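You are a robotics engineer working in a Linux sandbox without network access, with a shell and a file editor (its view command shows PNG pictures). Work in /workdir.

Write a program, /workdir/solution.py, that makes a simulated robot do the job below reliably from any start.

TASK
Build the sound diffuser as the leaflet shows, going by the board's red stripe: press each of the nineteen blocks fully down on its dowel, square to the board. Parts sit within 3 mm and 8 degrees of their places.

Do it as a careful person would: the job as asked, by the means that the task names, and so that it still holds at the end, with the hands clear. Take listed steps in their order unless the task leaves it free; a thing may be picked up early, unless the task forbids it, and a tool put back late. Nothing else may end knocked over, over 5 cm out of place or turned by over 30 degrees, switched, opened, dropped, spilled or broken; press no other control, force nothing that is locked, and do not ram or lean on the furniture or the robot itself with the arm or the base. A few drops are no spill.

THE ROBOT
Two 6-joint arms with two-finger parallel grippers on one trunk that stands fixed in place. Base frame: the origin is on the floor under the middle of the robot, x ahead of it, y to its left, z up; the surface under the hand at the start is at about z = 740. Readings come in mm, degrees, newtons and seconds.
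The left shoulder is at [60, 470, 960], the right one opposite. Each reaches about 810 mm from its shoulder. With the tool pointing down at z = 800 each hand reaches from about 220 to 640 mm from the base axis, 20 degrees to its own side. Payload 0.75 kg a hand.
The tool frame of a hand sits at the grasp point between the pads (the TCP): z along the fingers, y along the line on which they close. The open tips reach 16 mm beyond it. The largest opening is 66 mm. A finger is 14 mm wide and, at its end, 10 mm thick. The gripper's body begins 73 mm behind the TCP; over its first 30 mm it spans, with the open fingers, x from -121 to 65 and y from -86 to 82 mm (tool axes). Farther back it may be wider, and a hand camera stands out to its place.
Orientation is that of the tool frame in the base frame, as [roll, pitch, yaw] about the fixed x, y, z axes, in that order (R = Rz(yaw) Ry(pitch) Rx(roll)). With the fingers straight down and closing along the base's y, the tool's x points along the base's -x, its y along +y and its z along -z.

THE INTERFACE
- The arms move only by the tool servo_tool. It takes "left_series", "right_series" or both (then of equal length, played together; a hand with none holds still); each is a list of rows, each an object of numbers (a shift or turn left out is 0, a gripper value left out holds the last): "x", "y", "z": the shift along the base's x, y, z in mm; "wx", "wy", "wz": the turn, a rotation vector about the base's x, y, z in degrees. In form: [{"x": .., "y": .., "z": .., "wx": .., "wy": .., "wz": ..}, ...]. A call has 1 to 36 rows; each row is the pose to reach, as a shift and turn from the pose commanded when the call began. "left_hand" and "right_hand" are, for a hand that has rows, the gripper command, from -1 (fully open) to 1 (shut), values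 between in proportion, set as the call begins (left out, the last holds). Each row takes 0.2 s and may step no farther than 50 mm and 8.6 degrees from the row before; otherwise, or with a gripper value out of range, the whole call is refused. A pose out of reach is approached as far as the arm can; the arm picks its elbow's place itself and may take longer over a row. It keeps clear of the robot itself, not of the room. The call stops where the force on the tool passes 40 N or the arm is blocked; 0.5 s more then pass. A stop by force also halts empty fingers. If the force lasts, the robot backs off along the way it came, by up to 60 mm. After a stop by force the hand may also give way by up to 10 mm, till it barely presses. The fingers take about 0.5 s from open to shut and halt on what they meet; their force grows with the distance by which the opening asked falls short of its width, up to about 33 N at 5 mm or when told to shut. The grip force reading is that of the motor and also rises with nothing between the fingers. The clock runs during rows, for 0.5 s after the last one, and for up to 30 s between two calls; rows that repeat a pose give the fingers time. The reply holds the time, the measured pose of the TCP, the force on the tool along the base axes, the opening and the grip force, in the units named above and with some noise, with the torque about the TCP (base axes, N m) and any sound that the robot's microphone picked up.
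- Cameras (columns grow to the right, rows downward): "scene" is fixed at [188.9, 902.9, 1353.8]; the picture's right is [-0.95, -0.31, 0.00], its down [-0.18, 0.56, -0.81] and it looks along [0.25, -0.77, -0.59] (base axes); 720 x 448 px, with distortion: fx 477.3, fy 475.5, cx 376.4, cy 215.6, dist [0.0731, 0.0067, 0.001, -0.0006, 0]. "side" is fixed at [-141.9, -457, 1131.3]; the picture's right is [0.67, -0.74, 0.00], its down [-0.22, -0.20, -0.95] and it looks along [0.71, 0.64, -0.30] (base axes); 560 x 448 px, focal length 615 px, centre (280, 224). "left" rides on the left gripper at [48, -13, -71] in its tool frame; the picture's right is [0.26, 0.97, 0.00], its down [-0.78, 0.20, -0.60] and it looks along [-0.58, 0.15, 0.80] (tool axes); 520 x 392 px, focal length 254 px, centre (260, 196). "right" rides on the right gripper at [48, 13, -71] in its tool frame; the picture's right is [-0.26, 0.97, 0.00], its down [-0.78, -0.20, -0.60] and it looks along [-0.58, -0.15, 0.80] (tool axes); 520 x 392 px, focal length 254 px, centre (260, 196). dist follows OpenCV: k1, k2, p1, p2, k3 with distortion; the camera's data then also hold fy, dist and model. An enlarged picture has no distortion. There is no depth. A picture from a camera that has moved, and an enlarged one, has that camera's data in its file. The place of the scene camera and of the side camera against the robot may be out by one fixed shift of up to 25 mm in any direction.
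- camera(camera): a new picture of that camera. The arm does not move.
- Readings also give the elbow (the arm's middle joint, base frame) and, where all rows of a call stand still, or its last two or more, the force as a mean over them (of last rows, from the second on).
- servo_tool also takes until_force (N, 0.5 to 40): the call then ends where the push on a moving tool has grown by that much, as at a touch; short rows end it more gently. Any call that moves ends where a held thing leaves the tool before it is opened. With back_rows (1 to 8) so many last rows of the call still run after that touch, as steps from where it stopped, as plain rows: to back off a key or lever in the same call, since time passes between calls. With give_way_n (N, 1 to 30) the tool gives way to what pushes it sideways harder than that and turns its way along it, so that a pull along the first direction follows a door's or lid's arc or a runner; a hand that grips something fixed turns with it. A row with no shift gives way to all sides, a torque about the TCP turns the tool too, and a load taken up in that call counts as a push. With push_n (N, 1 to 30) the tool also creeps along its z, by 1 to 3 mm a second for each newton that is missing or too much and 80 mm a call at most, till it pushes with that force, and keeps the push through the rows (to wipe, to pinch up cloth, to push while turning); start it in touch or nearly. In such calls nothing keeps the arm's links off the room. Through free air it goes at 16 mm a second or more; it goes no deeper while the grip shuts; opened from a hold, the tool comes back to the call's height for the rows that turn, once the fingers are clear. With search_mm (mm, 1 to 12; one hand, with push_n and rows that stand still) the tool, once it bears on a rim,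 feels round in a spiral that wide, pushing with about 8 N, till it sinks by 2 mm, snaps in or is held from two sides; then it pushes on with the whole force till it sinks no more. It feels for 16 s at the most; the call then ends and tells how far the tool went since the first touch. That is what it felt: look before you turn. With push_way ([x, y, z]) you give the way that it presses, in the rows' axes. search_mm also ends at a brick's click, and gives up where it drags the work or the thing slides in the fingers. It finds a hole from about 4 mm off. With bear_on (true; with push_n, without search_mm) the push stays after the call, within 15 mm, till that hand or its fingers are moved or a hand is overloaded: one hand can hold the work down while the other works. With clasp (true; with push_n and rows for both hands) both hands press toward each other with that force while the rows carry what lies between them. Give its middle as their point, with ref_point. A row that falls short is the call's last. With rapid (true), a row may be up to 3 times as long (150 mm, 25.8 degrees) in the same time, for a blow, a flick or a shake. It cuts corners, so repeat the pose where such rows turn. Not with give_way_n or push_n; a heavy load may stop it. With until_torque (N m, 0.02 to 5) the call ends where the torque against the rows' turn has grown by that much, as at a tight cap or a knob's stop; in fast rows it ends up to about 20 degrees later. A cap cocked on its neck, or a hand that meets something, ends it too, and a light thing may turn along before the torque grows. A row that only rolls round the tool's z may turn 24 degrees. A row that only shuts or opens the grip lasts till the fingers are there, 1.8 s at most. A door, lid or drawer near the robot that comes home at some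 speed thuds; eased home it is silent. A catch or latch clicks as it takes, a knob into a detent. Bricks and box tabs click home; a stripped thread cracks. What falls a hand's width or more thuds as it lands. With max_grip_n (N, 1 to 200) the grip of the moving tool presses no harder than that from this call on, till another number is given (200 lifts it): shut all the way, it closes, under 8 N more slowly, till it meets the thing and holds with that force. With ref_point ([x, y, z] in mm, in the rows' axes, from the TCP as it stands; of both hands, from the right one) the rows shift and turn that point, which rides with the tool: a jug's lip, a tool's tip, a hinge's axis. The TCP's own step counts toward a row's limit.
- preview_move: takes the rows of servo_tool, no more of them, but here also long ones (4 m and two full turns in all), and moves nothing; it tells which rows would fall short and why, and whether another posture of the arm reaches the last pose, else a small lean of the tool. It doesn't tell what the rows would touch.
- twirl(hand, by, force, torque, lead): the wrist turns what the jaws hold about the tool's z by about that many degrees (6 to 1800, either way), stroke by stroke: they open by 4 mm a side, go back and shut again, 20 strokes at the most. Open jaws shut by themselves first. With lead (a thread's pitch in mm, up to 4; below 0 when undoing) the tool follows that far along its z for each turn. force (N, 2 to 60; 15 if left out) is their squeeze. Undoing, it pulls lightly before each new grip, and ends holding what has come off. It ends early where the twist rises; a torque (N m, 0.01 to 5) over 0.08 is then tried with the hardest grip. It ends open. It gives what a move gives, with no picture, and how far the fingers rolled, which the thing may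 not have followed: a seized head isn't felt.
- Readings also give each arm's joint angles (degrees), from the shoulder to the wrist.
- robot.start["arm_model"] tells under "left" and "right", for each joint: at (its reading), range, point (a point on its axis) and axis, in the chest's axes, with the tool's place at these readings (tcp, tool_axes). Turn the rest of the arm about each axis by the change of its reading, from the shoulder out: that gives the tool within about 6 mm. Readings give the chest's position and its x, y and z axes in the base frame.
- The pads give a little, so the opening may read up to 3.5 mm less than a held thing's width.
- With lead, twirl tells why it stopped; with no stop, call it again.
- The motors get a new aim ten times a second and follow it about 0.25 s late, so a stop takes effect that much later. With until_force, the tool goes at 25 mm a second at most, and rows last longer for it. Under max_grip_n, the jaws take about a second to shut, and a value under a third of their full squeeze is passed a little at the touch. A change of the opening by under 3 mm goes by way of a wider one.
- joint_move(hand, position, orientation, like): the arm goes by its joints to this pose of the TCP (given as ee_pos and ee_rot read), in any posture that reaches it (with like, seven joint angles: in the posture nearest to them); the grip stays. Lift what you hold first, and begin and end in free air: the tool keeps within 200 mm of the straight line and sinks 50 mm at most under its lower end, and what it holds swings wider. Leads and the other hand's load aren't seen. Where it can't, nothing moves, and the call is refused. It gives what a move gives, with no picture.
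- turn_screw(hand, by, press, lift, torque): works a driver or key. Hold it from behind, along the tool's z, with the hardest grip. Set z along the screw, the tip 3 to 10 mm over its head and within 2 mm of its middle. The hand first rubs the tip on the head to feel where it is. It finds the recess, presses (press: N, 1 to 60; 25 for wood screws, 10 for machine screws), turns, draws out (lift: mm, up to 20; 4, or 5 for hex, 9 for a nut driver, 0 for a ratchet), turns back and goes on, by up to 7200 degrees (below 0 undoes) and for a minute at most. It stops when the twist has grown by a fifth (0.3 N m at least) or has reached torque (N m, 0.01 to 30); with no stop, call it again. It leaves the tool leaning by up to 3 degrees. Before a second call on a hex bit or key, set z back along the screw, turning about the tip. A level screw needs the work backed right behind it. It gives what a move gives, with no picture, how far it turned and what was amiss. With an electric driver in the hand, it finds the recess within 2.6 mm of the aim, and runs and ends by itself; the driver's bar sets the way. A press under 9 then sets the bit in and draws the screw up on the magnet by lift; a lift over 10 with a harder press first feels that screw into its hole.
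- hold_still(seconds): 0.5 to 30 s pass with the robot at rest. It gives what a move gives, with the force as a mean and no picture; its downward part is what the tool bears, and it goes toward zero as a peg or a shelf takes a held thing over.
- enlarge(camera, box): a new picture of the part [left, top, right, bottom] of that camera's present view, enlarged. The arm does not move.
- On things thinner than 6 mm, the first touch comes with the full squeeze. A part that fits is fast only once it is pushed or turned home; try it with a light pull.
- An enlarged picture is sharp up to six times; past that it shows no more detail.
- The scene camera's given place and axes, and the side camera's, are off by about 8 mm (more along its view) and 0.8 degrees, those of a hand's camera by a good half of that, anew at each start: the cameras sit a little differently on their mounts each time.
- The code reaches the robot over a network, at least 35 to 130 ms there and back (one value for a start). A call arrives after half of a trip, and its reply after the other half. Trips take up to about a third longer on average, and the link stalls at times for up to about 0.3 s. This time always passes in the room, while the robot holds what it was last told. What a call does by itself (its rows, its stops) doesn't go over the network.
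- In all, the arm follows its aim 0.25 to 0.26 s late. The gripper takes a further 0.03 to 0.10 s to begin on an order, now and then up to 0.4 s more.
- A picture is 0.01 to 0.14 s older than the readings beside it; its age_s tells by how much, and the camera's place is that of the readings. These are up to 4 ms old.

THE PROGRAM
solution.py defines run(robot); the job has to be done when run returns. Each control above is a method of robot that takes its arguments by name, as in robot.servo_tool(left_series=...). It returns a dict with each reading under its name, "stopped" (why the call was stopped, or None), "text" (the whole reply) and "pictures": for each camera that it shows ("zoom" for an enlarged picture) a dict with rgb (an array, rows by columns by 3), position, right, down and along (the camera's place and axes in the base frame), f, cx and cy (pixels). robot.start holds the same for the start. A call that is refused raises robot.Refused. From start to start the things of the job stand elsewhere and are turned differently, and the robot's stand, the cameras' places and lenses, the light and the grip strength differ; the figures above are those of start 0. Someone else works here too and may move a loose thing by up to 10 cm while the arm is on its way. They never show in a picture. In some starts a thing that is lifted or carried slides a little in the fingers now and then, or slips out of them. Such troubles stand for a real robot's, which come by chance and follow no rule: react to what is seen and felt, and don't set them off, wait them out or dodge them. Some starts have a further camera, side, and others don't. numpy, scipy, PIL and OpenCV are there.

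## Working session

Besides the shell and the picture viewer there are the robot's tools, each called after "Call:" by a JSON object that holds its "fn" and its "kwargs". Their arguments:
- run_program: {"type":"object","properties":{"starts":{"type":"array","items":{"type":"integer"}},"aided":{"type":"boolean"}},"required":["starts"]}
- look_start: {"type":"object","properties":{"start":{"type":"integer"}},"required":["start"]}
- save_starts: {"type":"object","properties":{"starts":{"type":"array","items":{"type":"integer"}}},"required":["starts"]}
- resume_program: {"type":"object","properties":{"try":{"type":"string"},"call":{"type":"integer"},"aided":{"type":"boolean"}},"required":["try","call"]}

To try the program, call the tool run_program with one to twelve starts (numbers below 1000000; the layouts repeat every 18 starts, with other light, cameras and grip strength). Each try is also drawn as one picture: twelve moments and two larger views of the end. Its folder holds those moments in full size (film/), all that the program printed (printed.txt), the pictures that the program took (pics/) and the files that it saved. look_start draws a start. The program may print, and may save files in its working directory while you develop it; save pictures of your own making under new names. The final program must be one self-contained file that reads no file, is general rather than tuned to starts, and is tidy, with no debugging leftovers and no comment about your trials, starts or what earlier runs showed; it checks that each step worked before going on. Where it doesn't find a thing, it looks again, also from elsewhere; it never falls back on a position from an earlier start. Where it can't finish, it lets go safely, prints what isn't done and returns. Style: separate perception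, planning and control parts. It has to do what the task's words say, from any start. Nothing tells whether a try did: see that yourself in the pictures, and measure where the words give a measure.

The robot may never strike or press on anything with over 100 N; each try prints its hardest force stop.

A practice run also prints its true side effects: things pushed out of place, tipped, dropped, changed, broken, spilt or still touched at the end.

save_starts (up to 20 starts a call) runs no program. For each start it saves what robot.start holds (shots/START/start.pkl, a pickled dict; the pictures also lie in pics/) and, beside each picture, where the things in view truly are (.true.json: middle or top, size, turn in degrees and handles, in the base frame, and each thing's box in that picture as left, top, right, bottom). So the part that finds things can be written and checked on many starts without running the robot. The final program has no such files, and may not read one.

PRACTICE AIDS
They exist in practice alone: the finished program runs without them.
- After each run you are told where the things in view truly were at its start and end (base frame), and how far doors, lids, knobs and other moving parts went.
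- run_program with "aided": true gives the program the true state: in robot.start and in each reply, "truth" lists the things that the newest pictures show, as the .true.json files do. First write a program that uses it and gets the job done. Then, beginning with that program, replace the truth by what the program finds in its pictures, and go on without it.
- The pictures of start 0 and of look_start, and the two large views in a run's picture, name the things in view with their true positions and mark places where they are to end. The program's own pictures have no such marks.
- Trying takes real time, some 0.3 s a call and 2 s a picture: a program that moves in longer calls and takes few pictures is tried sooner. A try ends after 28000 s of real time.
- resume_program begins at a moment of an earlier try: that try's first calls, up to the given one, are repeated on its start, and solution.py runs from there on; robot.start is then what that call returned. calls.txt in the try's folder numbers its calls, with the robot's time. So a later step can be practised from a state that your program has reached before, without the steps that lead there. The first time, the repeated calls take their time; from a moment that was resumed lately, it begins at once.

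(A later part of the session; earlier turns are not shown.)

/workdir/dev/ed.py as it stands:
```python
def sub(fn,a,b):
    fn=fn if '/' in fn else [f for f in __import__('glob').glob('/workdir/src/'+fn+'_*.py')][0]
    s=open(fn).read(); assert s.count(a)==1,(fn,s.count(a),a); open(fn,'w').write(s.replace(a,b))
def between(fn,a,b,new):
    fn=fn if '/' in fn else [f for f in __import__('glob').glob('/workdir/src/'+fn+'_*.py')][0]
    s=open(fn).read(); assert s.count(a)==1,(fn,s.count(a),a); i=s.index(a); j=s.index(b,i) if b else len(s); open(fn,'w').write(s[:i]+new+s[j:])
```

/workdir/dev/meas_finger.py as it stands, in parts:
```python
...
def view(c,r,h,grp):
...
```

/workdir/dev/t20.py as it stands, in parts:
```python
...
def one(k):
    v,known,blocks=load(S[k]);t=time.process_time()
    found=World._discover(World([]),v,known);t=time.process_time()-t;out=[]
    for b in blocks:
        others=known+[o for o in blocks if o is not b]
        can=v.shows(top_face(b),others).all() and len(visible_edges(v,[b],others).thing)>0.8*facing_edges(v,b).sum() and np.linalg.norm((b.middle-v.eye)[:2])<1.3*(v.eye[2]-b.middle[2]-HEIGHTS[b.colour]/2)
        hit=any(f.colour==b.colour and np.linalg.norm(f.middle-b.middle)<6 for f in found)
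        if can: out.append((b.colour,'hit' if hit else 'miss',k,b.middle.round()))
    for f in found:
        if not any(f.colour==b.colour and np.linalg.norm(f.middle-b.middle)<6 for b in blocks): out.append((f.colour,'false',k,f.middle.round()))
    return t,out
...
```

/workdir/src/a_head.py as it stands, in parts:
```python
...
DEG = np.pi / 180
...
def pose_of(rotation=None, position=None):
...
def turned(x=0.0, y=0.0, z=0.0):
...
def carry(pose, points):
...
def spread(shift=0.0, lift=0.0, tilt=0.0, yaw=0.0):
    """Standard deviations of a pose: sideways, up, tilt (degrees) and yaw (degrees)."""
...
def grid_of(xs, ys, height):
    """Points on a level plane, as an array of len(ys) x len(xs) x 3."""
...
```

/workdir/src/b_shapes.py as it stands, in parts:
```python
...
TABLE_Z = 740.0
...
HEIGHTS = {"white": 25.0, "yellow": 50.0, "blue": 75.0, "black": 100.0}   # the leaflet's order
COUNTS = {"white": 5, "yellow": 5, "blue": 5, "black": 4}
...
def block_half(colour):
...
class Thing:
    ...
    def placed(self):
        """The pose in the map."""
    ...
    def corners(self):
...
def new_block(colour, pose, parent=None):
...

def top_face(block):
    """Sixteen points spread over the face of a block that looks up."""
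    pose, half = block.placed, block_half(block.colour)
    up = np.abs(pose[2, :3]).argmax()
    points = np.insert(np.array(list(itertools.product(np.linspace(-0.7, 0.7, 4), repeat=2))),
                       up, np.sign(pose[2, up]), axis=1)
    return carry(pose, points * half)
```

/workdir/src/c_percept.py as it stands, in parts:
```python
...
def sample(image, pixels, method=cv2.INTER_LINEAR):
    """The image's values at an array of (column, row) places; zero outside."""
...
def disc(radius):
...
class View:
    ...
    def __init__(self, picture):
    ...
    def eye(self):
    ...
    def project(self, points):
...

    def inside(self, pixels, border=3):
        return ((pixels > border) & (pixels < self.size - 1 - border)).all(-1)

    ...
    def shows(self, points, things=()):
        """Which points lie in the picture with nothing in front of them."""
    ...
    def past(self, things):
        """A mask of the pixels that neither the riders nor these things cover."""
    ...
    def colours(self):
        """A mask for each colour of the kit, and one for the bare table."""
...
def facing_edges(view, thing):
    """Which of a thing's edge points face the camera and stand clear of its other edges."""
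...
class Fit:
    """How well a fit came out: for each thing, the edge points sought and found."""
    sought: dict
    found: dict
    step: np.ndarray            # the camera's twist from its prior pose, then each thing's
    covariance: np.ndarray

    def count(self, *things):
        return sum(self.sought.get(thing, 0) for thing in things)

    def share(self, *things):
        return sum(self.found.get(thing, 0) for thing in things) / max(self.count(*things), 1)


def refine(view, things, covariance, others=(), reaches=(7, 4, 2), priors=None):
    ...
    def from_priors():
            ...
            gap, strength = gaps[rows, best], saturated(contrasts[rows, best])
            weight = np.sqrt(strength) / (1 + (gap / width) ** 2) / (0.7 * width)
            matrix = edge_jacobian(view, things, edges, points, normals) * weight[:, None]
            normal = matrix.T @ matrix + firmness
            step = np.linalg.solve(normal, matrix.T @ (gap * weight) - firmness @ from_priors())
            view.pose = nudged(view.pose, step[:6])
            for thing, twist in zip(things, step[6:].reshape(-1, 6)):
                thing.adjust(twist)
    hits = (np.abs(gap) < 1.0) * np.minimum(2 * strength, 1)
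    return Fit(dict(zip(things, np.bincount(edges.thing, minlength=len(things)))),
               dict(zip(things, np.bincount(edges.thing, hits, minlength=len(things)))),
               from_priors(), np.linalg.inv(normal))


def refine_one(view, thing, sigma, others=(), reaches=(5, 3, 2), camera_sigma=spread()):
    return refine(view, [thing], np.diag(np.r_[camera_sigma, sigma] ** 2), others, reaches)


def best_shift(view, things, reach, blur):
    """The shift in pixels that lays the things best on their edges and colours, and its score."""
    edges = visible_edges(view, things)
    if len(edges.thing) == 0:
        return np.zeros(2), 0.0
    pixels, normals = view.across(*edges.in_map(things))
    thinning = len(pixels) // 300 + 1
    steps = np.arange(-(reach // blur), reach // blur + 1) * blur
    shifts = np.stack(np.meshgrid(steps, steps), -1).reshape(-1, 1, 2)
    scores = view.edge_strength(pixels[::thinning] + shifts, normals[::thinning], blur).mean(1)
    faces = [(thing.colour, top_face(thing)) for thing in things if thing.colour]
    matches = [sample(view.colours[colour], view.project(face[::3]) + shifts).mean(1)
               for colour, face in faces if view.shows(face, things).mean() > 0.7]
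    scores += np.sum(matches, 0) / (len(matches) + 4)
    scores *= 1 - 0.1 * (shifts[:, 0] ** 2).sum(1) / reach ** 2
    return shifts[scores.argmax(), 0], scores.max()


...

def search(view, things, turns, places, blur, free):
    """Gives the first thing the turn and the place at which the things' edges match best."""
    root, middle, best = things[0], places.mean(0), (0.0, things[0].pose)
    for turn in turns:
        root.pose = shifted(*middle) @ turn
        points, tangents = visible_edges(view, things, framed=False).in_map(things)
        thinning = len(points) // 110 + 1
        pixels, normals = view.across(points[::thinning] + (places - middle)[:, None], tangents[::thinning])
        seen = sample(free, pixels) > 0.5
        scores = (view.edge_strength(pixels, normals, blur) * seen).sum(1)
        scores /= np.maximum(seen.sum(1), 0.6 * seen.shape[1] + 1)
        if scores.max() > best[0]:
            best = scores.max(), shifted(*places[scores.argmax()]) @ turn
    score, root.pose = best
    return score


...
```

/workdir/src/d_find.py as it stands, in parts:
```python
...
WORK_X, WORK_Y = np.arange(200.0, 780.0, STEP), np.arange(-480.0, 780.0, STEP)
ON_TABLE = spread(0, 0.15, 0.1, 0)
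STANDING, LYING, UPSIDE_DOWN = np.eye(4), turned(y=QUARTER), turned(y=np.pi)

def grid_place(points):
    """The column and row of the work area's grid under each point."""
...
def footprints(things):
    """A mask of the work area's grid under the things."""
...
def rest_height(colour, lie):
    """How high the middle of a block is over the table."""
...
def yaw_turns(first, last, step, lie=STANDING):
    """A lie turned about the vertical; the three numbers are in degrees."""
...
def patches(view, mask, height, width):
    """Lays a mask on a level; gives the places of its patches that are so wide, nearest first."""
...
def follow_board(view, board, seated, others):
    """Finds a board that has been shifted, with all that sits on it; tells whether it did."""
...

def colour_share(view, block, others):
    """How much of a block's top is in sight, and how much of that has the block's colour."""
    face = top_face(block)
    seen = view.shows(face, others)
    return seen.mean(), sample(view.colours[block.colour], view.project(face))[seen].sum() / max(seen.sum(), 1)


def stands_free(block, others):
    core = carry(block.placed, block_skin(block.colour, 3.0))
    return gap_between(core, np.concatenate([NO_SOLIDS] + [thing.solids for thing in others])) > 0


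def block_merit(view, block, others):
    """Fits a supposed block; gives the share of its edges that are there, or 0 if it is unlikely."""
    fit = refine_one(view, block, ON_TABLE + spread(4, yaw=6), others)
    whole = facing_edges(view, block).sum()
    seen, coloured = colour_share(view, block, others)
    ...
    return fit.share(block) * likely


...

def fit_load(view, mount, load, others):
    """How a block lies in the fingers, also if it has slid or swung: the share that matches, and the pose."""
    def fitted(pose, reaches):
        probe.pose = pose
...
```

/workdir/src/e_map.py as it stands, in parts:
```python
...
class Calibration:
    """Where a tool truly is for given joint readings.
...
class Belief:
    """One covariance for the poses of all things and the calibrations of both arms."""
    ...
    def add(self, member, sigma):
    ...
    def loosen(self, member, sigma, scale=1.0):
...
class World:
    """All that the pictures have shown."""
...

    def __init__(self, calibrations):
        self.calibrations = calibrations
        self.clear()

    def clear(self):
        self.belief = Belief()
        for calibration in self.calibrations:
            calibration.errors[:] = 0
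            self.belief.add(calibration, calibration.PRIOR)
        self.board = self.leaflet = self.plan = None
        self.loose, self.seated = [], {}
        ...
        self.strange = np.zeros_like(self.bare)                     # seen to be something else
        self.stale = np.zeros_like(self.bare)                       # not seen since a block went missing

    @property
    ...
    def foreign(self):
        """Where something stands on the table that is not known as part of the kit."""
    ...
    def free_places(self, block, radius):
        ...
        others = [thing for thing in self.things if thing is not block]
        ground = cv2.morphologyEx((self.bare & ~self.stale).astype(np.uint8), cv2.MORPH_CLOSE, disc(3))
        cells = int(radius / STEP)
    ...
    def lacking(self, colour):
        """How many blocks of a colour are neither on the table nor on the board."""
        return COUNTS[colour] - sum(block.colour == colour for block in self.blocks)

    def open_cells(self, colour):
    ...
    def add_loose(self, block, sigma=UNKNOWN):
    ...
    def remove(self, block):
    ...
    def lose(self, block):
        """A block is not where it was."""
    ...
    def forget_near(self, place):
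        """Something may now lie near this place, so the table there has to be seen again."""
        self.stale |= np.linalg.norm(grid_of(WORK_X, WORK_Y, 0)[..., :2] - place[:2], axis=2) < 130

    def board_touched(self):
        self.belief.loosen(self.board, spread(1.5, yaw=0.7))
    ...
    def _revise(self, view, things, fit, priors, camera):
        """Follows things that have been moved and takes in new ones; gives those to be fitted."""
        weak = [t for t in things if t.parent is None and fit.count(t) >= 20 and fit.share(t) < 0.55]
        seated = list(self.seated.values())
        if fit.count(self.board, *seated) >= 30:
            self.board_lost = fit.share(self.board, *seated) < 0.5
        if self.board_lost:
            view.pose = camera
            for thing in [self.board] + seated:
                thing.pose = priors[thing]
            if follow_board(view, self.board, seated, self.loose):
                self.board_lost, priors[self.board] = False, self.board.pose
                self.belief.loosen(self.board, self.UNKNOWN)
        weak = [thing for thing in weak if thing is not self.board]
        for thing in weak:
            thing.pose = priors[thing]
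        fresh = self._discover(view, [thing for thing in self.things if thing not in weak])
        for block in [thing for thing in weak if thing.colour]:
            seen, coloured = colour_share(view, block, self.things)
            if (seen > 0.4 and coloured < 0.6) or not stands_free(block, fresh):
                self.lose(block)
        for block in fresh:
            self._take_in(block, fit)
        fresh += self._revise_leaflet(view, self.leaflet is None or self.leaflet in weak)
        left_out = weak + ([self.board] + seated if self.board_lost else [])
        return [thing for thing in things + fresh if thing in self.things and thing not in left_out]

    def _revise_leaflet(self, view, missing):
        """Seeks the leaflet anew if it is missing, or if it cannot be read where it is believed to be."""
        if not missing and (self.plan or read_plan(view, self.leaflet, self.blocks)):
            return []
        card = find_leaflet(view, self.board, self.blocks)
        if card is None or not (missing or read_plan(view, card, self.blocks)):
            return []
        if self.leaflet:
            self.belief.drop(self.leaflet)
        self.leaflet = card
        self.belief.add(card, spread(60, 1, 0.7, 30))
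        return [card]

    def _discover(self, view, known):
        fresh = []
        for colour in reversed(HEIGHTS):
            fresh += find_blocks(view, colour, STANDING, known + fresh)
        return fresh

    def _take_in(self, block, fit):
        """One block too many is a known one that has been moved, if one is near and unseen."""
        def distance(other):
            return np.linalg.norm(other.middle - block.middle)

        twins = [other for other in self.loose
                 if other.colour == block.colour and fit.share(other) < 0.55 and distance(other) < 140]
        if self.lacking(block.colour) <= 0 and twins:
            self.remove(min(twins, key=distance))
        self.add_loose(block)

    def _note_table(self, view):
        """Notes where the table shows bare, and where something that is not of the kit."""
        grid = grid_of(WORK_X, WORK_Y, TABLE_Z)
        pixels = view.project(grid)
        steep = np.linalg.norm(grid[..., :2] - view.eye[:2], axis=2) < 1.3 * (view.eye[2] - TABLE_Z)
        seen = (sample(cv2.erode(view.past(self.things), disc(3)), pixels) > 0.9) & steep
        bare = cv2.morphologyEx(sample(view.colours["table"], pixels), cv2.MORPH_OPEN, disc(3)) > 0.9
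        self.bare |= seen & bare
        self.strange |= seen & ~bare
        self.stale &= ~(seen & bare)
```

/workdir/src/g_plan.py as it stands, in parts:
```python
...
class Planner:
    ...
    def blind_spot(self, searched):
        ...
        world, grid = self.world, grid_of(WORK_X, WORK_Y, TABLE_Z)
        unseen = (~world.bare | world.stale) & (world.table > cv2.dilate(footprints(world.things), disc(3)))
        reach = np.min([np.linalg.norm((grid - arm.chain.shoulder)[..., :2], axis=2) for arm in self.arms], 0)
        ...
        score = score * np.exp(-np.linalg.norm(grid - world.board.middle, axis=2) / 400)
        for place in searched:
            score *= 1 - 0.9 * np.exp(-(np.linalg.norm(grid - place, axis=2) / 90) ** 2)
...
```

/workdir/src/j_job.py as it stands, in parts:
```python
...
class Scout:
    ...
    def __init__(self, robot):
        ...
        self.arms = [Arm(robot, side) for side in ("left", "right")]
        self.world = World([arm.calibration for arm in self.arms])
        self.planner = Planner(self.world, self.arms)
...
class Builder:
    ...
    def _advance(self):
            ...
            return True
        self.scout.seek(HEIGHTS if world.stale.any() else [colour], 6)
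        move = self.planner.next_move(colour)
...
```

View /workdir/v/t.png

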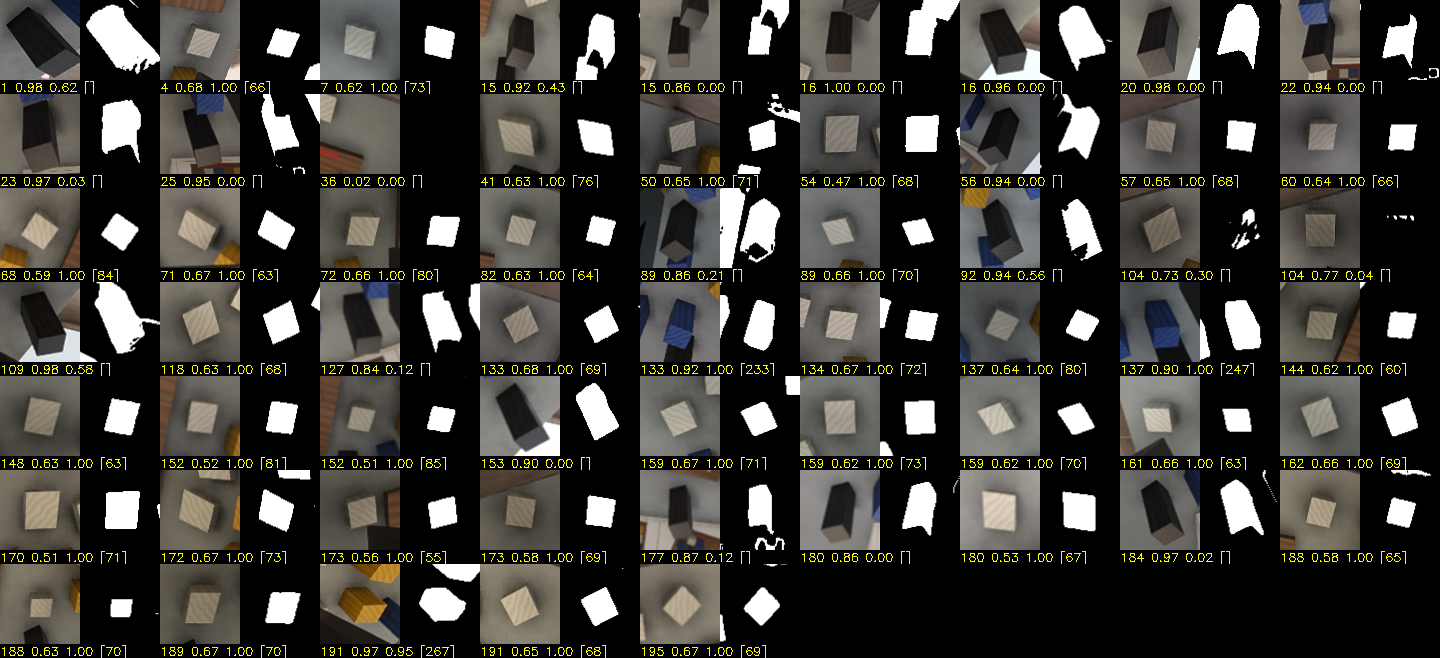

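```bash
cd /workdir && python3 - <<'E'
exec(open('dev/ed.py').read())
between('b','def top_face(block):',None,'''def face_points(block):
    """Sixteen points spread over each face of a block, from the face that looks up to the one below."""
    pose, square = block.placed, np.array(list(itertools.product(np.linspace(-0.7, 0.7, 4), repeat=2)))
    faces = sorted(itertools.product(range(3), (-1, 1)), key=lambda face: -pose[2, face[0]] * face[1])
    return carry(pose, [np.insert(square, axis, side, axis=1) * block_half(block.colour) for axis, side in faces])
''')
sub('c','(thing.colour, top_face(thing))','(thing.colour, face_points(thing)[0])')
between('c','''    hits = (np.abs(gap) < 1.0)''','def refine_one','''    hits = (np.abs(gap) < 1.0) * np.minimum(2 * strength, 1)
    shares = {}
    for k, thing in enumerate(things):
        mine = edges.thing == k
        faint = (thing.colour == "white") & (points[mine, 2] < thing.middle[2] + 11)    # its sides are as grey as the table
        shares[thing] = np.average(hits[mine], weights=1 - 0.7 * faint) if mine.any() else 0.0
    return Fit(dict(zip(things, np.bincount(edges.thing, minlength=len(things)))), shares,
               from_priors(), np.linalg.inv(normal))


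''')
sub('c','''    """How well a fit came out: for each thing, the edge points sought and found."""
    sought: dict
    found: dict
''','''    """How well a fit came out: for each thing, the edge points sought and the share that was found."""
    sought: dict
    found: dict
''')
sub('c','sum(self.found.get(thing, 0) for thing in things)','sum(self.found.get(thing, 0) * self.count(thing) for thing in things)')
sub('c','''    def inside(self, pixels''','''    def point_at(self, pixel, height):
        """The point at that height which the pixel shows."""
        ray = self.pose[:3, :3] @ np.r_[(pixel - self.centre) / self.f, 1]
        return self.eye + ray * (height - self.eye[2]) / min(ray[2], -0.05)

    def inside(self, pixels''')
between('d','def colour_share(','def stands_free','''def colour_share(view, block, others):
    """How much of a block's top is in sight, and how much of its top, or else its sides, has its colour."""
    points = face_points(block)[:5].reshape(-1, 3)
    seen = view.shows(points, [block] + [other for other in others if other is not block])
    coloured = sample(view.colours[block.colour], view.project(points)) * seen
    return seen[:16].mean(), max(coloured[:16].sum() / max(seen[:16].sum(), 1), coloured[16:].sum() / max(seen[16:].sum(), 14))


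''')
between('d','def block_merit(','def fit_load','''def block_merit(view, block, others, sigma, reaches=(5, 3, 2)):
    """Fits a supposed block; gives the share of its edges that are there, or 0 if it is unlikely."""
    fit = refine_one(view, block, sigma, others, reaches)
    whole = facing_edges(view, block).sum()
    seen, coloured = colour_share(view, block, others)
    likely = fit.count(block) > 0.55 * whole and seen > 0.6 and coloured > 0.8 and stands_free(block, others)
    return fit.share(block) * likely


def find_resting(view, colour, lie, known):
    """Unknown blocks of one colour that rest flat on the table in one lie, each with its merit."""
    height = rest_height(colour, lie)
    turns = yaw_turns(0, 90 if lie is STANDING else 180, 6, lie)
    levels = (height, 12 - height) if colour == "black" else (height,)      # a black top may glare
    blur = 2 if view.eye[2] - TABLE_Z > 250 else 3
    found, tried = {}, [np.full(3, np.inf)]
    while True:
        others = known + list(found)
        free = view.past([thing for thing in others if thing.colour])
        groups = [places - [0, 0, level] for level in levels
                  for places in patches(view, view.colours[colour] * free, TABLE_Z + height + level, 18)]
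        count = len(tried)
        for places in groups:
            places = places[np.linalg.norm(places[:, None] - tried, axis=2).min(1) > 14]
            if not 3 < len(places) < 1500:
                continue
            block = new_block(colour, lie)
            if search(view, [block], turns, places[::len(places) // 500 + 1], blur, free) < 0.5:
                tried += list(places[::4])
                continue
            tried.append(block.middle)
            merit = block_merit(view, block, others, RESTING)
            if merit > 0.68:
                found[block] = merit
                break
        if len(tried) == count or len(tried) > 1500:
            return found


@lru_cache(maxsize=None)
def leaning_turns():
    """Turns that spread over all the ways that a block can lean."""
    return [turn for lean in np.arange(0, 91, 11.25) * DEG for spin in np.arange(0, 90, 15) * DEG
            for turn in yaw_turns(0, 360, 360 / (1 + int(33 * np.sin(lean))), turned(y=lean) @ turned(z=spin))]


def find_leaning(view, colour, known, area):
    """Unknown blocks of one colour that lie anyhow within an area of the grid, each with its merit."""
    free = view.past([thing for thing in known if thing.colour])
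    mask = cv2.morphologyEx((view.colours[colour] * free > 0.9).astype(np.uint8), cv2.MORPH_OPEN, disc(2))
    count, labels, sizes, middles = cv2.connectedComponentsWithStats(mask)
    steps = np.arange(-15 - HEIGHTS[colour] // 30 * 3, 25, 3)
    sideways = carry(pose_of(view.pose[:3, :3]), grid_of(steps, steps, 0).reshape(-1, 3))
    found = {}
    for k in range(1, count):
        place = view.point_at(middles[k], TABLE_Z + 35)
        size = sizes[k, cv2.CC_STAT_AREA] * ((place - view.eye) @ view.pose[:3, 2] / view.f) ** 2
        if sample(area.astype(np.float32), grid_place(place)) < 0.5 or not 400 < size < 2000 + 75 * HEIGHTS[colour]:
            continue
        probe, starts = new_block(colour, STANDING), []
        for turn in leaning_turns():
            heights = TABLE_Z + rest_height(colour, turn) + np.array([3, 22, 42])
            places = np.concatenate([view.point_at(middles[k], height) + sideways for height in heights])
            starts.append((search(view, [probe], [turn], places, 3, free, 40), probe.pose))
        tries = []
        for _, start in sorted(starts, key=lambda entry: -entry[0])[:30]:
            block = new_block(colour, start)
            merit = block_merit(view, block, known, LEANING, (7, 4, 3, 2))
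            unexplained = view.past([block])[labels == k].mean()
            tries.append(((merit - unexplained) * (block.corners[:, 2].min() > TABLE_Z - 6), block))
        merit, block = max(tries, key=lambda entry: entry[0])
        if merit > 0.7:
            found[block] = merit
    return found


def hole_contrast(view, block, end, others):
    """How much darker the middle of a block's upper (1) or lower (-1) end is; None if it does not show well."""
    angles = np.arange(12) * np.pi / 6
    ring = np.c_[np.cos(angles), np.sin(angles), np.zeros(12)]
    middle = [0, 0, end * HEIGHTS[block.colour] / 2]
    inner, outer = [carry(block.placed, middle + ring * radius) for radius in (1.8, 9)]
    sight = view.eye - inner.mean(0)
    if end * block.placed[:3, 2] @ sight * view.f / (sight @ sight) < 0.55 or not view.shows(outer, others).all():
        return None
    inner, outer = [np.median(sample(view.smooth, view.project(points)).sum(1)) for points in (inner, outer)]
    return 1 - inner / outer


''')
sub('d','''STANDING, LYING, UPSIDE_DOWN =''','''RESTING, LEANING = ON_TABLE + spread(4, yaw=6), spread(8, 10, 8, 8)      # doubts about a block just found
STANDING, LYING, UPSIDE_DOWN =''')
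sub('c','def search(view, things, turns, places, blur, free):','def search(view, things, turns, places, blur, free, most=110):')
sub('c','thinning = len(points) // 110 + 1','thinning = len(points) // most + 1')

# the map
sub('e','''    def __init__(self, calibrations):
        self.calibrations = calibrations
        self.clear()

    def clear(self):
        self.belief = Belief()
        for calibration in self.calibrations:
            calibration.errors[:] = 0
            self.belief.add(calibration, calibration.PRIOR)
''','''    def __init__(self, arms):
        self.arms = arms
        self.clear()

    def clear(self):
        self.belief = Belief()
        for arm in self.arms:
            arm.calibration.errors[:] = 0
            self.belief.add(arm.calibration, Calibration.PRIOR)
''')
sub('j','World([arm.calibration for arm in self.arms])','World(self.arms)')
sub('e','''        self.stale = np.zeros_like(self.bare)                       # not seen since a block went missing
''','''        self.suspect = np.zeros(self.bare.shape)                    # how likely a lost block lies there
''')
sub('e','cv2.morphologyEx((self.bare & ~self.stale).astype(np.uint8)','cv2.morphologyEx((self.bare & (self.suspect < 0.2)).astype(np.uint8)')
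sub('e','''        """How many blocks of a colour are neither on the table nor on the board."""
        return COUNTS[colour] - sum(block.colour == colour for block in self.blocks)
''','''        """How many blocks of a colour are neither on the table, nor on the board, nor in a hand."""
        held = [arm.load for arm in self.arms if arm.load]
        return COUNTS[colour] - sum(block.colour == colour for block in self.blocks + held)
''')
between('e','''        """Something may now lie near this place''','    def board_touched','''        """A block may now lie anyhow near this place, so the table there has to be seen again."""
        distance = np.linalg.norm(grid_of(WORK_X, WORK_Y, 0)[..., :2] - place[:2], axis=2)
        ours = cv2.dilate(self.table, disc(8)) > cv2.dilate(self.foreign.astype(np.uint8), disc(12))
        self.suspect = np.maximum(self.suspect, np.exp(-distance / 90) * ours)

''')
sub('e','''        self.stale &= ~(seen & bare)
''','''        self.suspect *= ~(seen & bare) & any(self.lacking(colour) > 0 for colour in HEIGHTS)
''')
between('e','''        weak = [t for t in things if t.parent is None''','    def _revise_leaflet','''        seated = list(self.seated.values())
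        if fit.count(self.board, *seated) >= 30:
            self.board_lost = fit.share(self.board, *seated) < 0.5
        if self.board_lost:
            self._follow_board(view, priors, camera)
        else:
            for block in seated:
                if fit.count(block) >= 20 and fit.share(block) < 0.3 and self._is_gone(view, block, 0.2):
                    self.lose(block)
        weak = [t for t in self.loose + [self.leaflet] if fit.count(t) >= 20 and fit.share(t) < 0.55]
        for thing in weak:
            thing.pose = priors[thing]
        for block in [thing for thing in weak if thing.colour]:
            if self._is_gone(view, block, 0.6):
                self.lose(block)
        fresh = self._discover(view, [thing for thing in self.things if thing not in weak])
        for block in self.loose:
            if block in weak and not stands_free(block, fresh):
                self.remove(block)
        for block, doubt in fresh.items():
            self._take_in(block, doubt, fit)
        fresh = list(fresh) + self._revise_leaflet(view, self.leaflet is None or self.leaflet in weak)
        left_out = weak + ([self.board] + seated if self.board_lost else [])
        return [thing for thing in things + fresh if thing in self.things and thing not in left_out]

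    def _follow_board(self, view, priors, camera):
        seated = list(self.seated.values())
        view.pose = camera
        for thing in [self.board] + seated:
            thing.pose = priors[thing]
        if follow_board(view, self.board, seated, self.loose):
            self.board_lost, priors[self.board] = False, self.board.pose
            self.belief.loosen(self.board, self.UNKNOWN)

    def _is_gone(self, view, block, least_colour):
        seen, coloured = colour_share(view, block, self.things)
        return seen > 0.4 and coloured < least_colour

''')
between('e','''    def _discover(self''','    def _note_table','''    def _discover(self, view, known):
        """Unknown blocks, each with the doubt about its pose. Fallen ones are sought only where one was lost."""
        area, fresh = self.suspect > 0.02, {}
        for colour in reversed(HEIGHTS):
            others = known + list(fresh)
            finds = {block: (merit, self.UNKNOWN) for block, merit in find_resting(view, colour, STANDING, others).items()}
            if area.any() and self.lacking(colour) > 0:
                finds |= {block: (merit, self.UNKNOWN) for block, merit in find_resting(view, colour, LYING, others).items()
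                          if (footprints([block]) & area).any()}
                sure = [block for block in finds if finds[block][0] > 0.88]
                finds |= {block: (merit - 0.03, 2 * LEANING)
                          for block, merit in find_leaning(view, colour, others + sure, area).items()}
            for block in sorted(finds, key=lambda block: -finds[block][0]):
                if stands_free(block, fresh):
                    fresh[block] = finds[block][1]
        return fresh

    def _take_in(self, block, doubt, fit):
        """One block too many is a known one that has been moved, if one is near and unseen."""
        def distance(other):
            return np.linalg.norm(other.middle - block.middle)

        twins = [other for other in self.loose
                 if other.colour == block.colour and fit.share(other) < 0.55 and distance(other) < 140]
        if self.lacking(block.colour) <= 0 and twins:
            self.remove(min(twins, key=distance))
        self.add_loose(block, doubt)

''')
between('g','''        unseen = (~world.bare | world.stale)''','''        for place in searched:''','''        unseen = ~world.bare & (world.table > cv2.dilate(footprints(world.things), disc(3)))
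        unseen = unseen * np.exp(-np.linalg.norm(grid - world.board.middle, axis=2) / 400)
        reach = np.min([np.linalg.norm((grid - arm.chain.shoulder)[..., :2], axis=2) for arm in self.arms], 0)
        score = cv2.blur((unseen + 10 * world.suspect) * (reach < 720), (15, 15)) + 1e-3 * world.table
''')
sub('j','HEIGHTS if world.stale.any() else [colour]','HEIGHTS if world.suspect.any() else [colour]')
E
sed -i 's/top_face(b)/face_points(b)[0]/' dev/t20.py; export OMP_NUM_THREADS=1 OPENBLAS_NUM_THREADS=1; python3 dev/t20.py
```

```text
time 2.153895558347418 [(('black', 'hit'), 149), (('black', 'miss'), 1), (('blue', 'false'), 6), (('blue', 'hit'), 246), (('blue', 'miss'), 3), (('white', 'false'), 24), (('white', 'hit'), 261), (('white', 'miss'), 4), (('yellow', 'false'), 1), (('yellow', 'hit'), 266), (('yellow', 'miss'), 1)]
[('yellow', '015_start111', 154, [391.0, -171.0]), ('blue', '015_start112', 167, [551.0, 404.0])]
```

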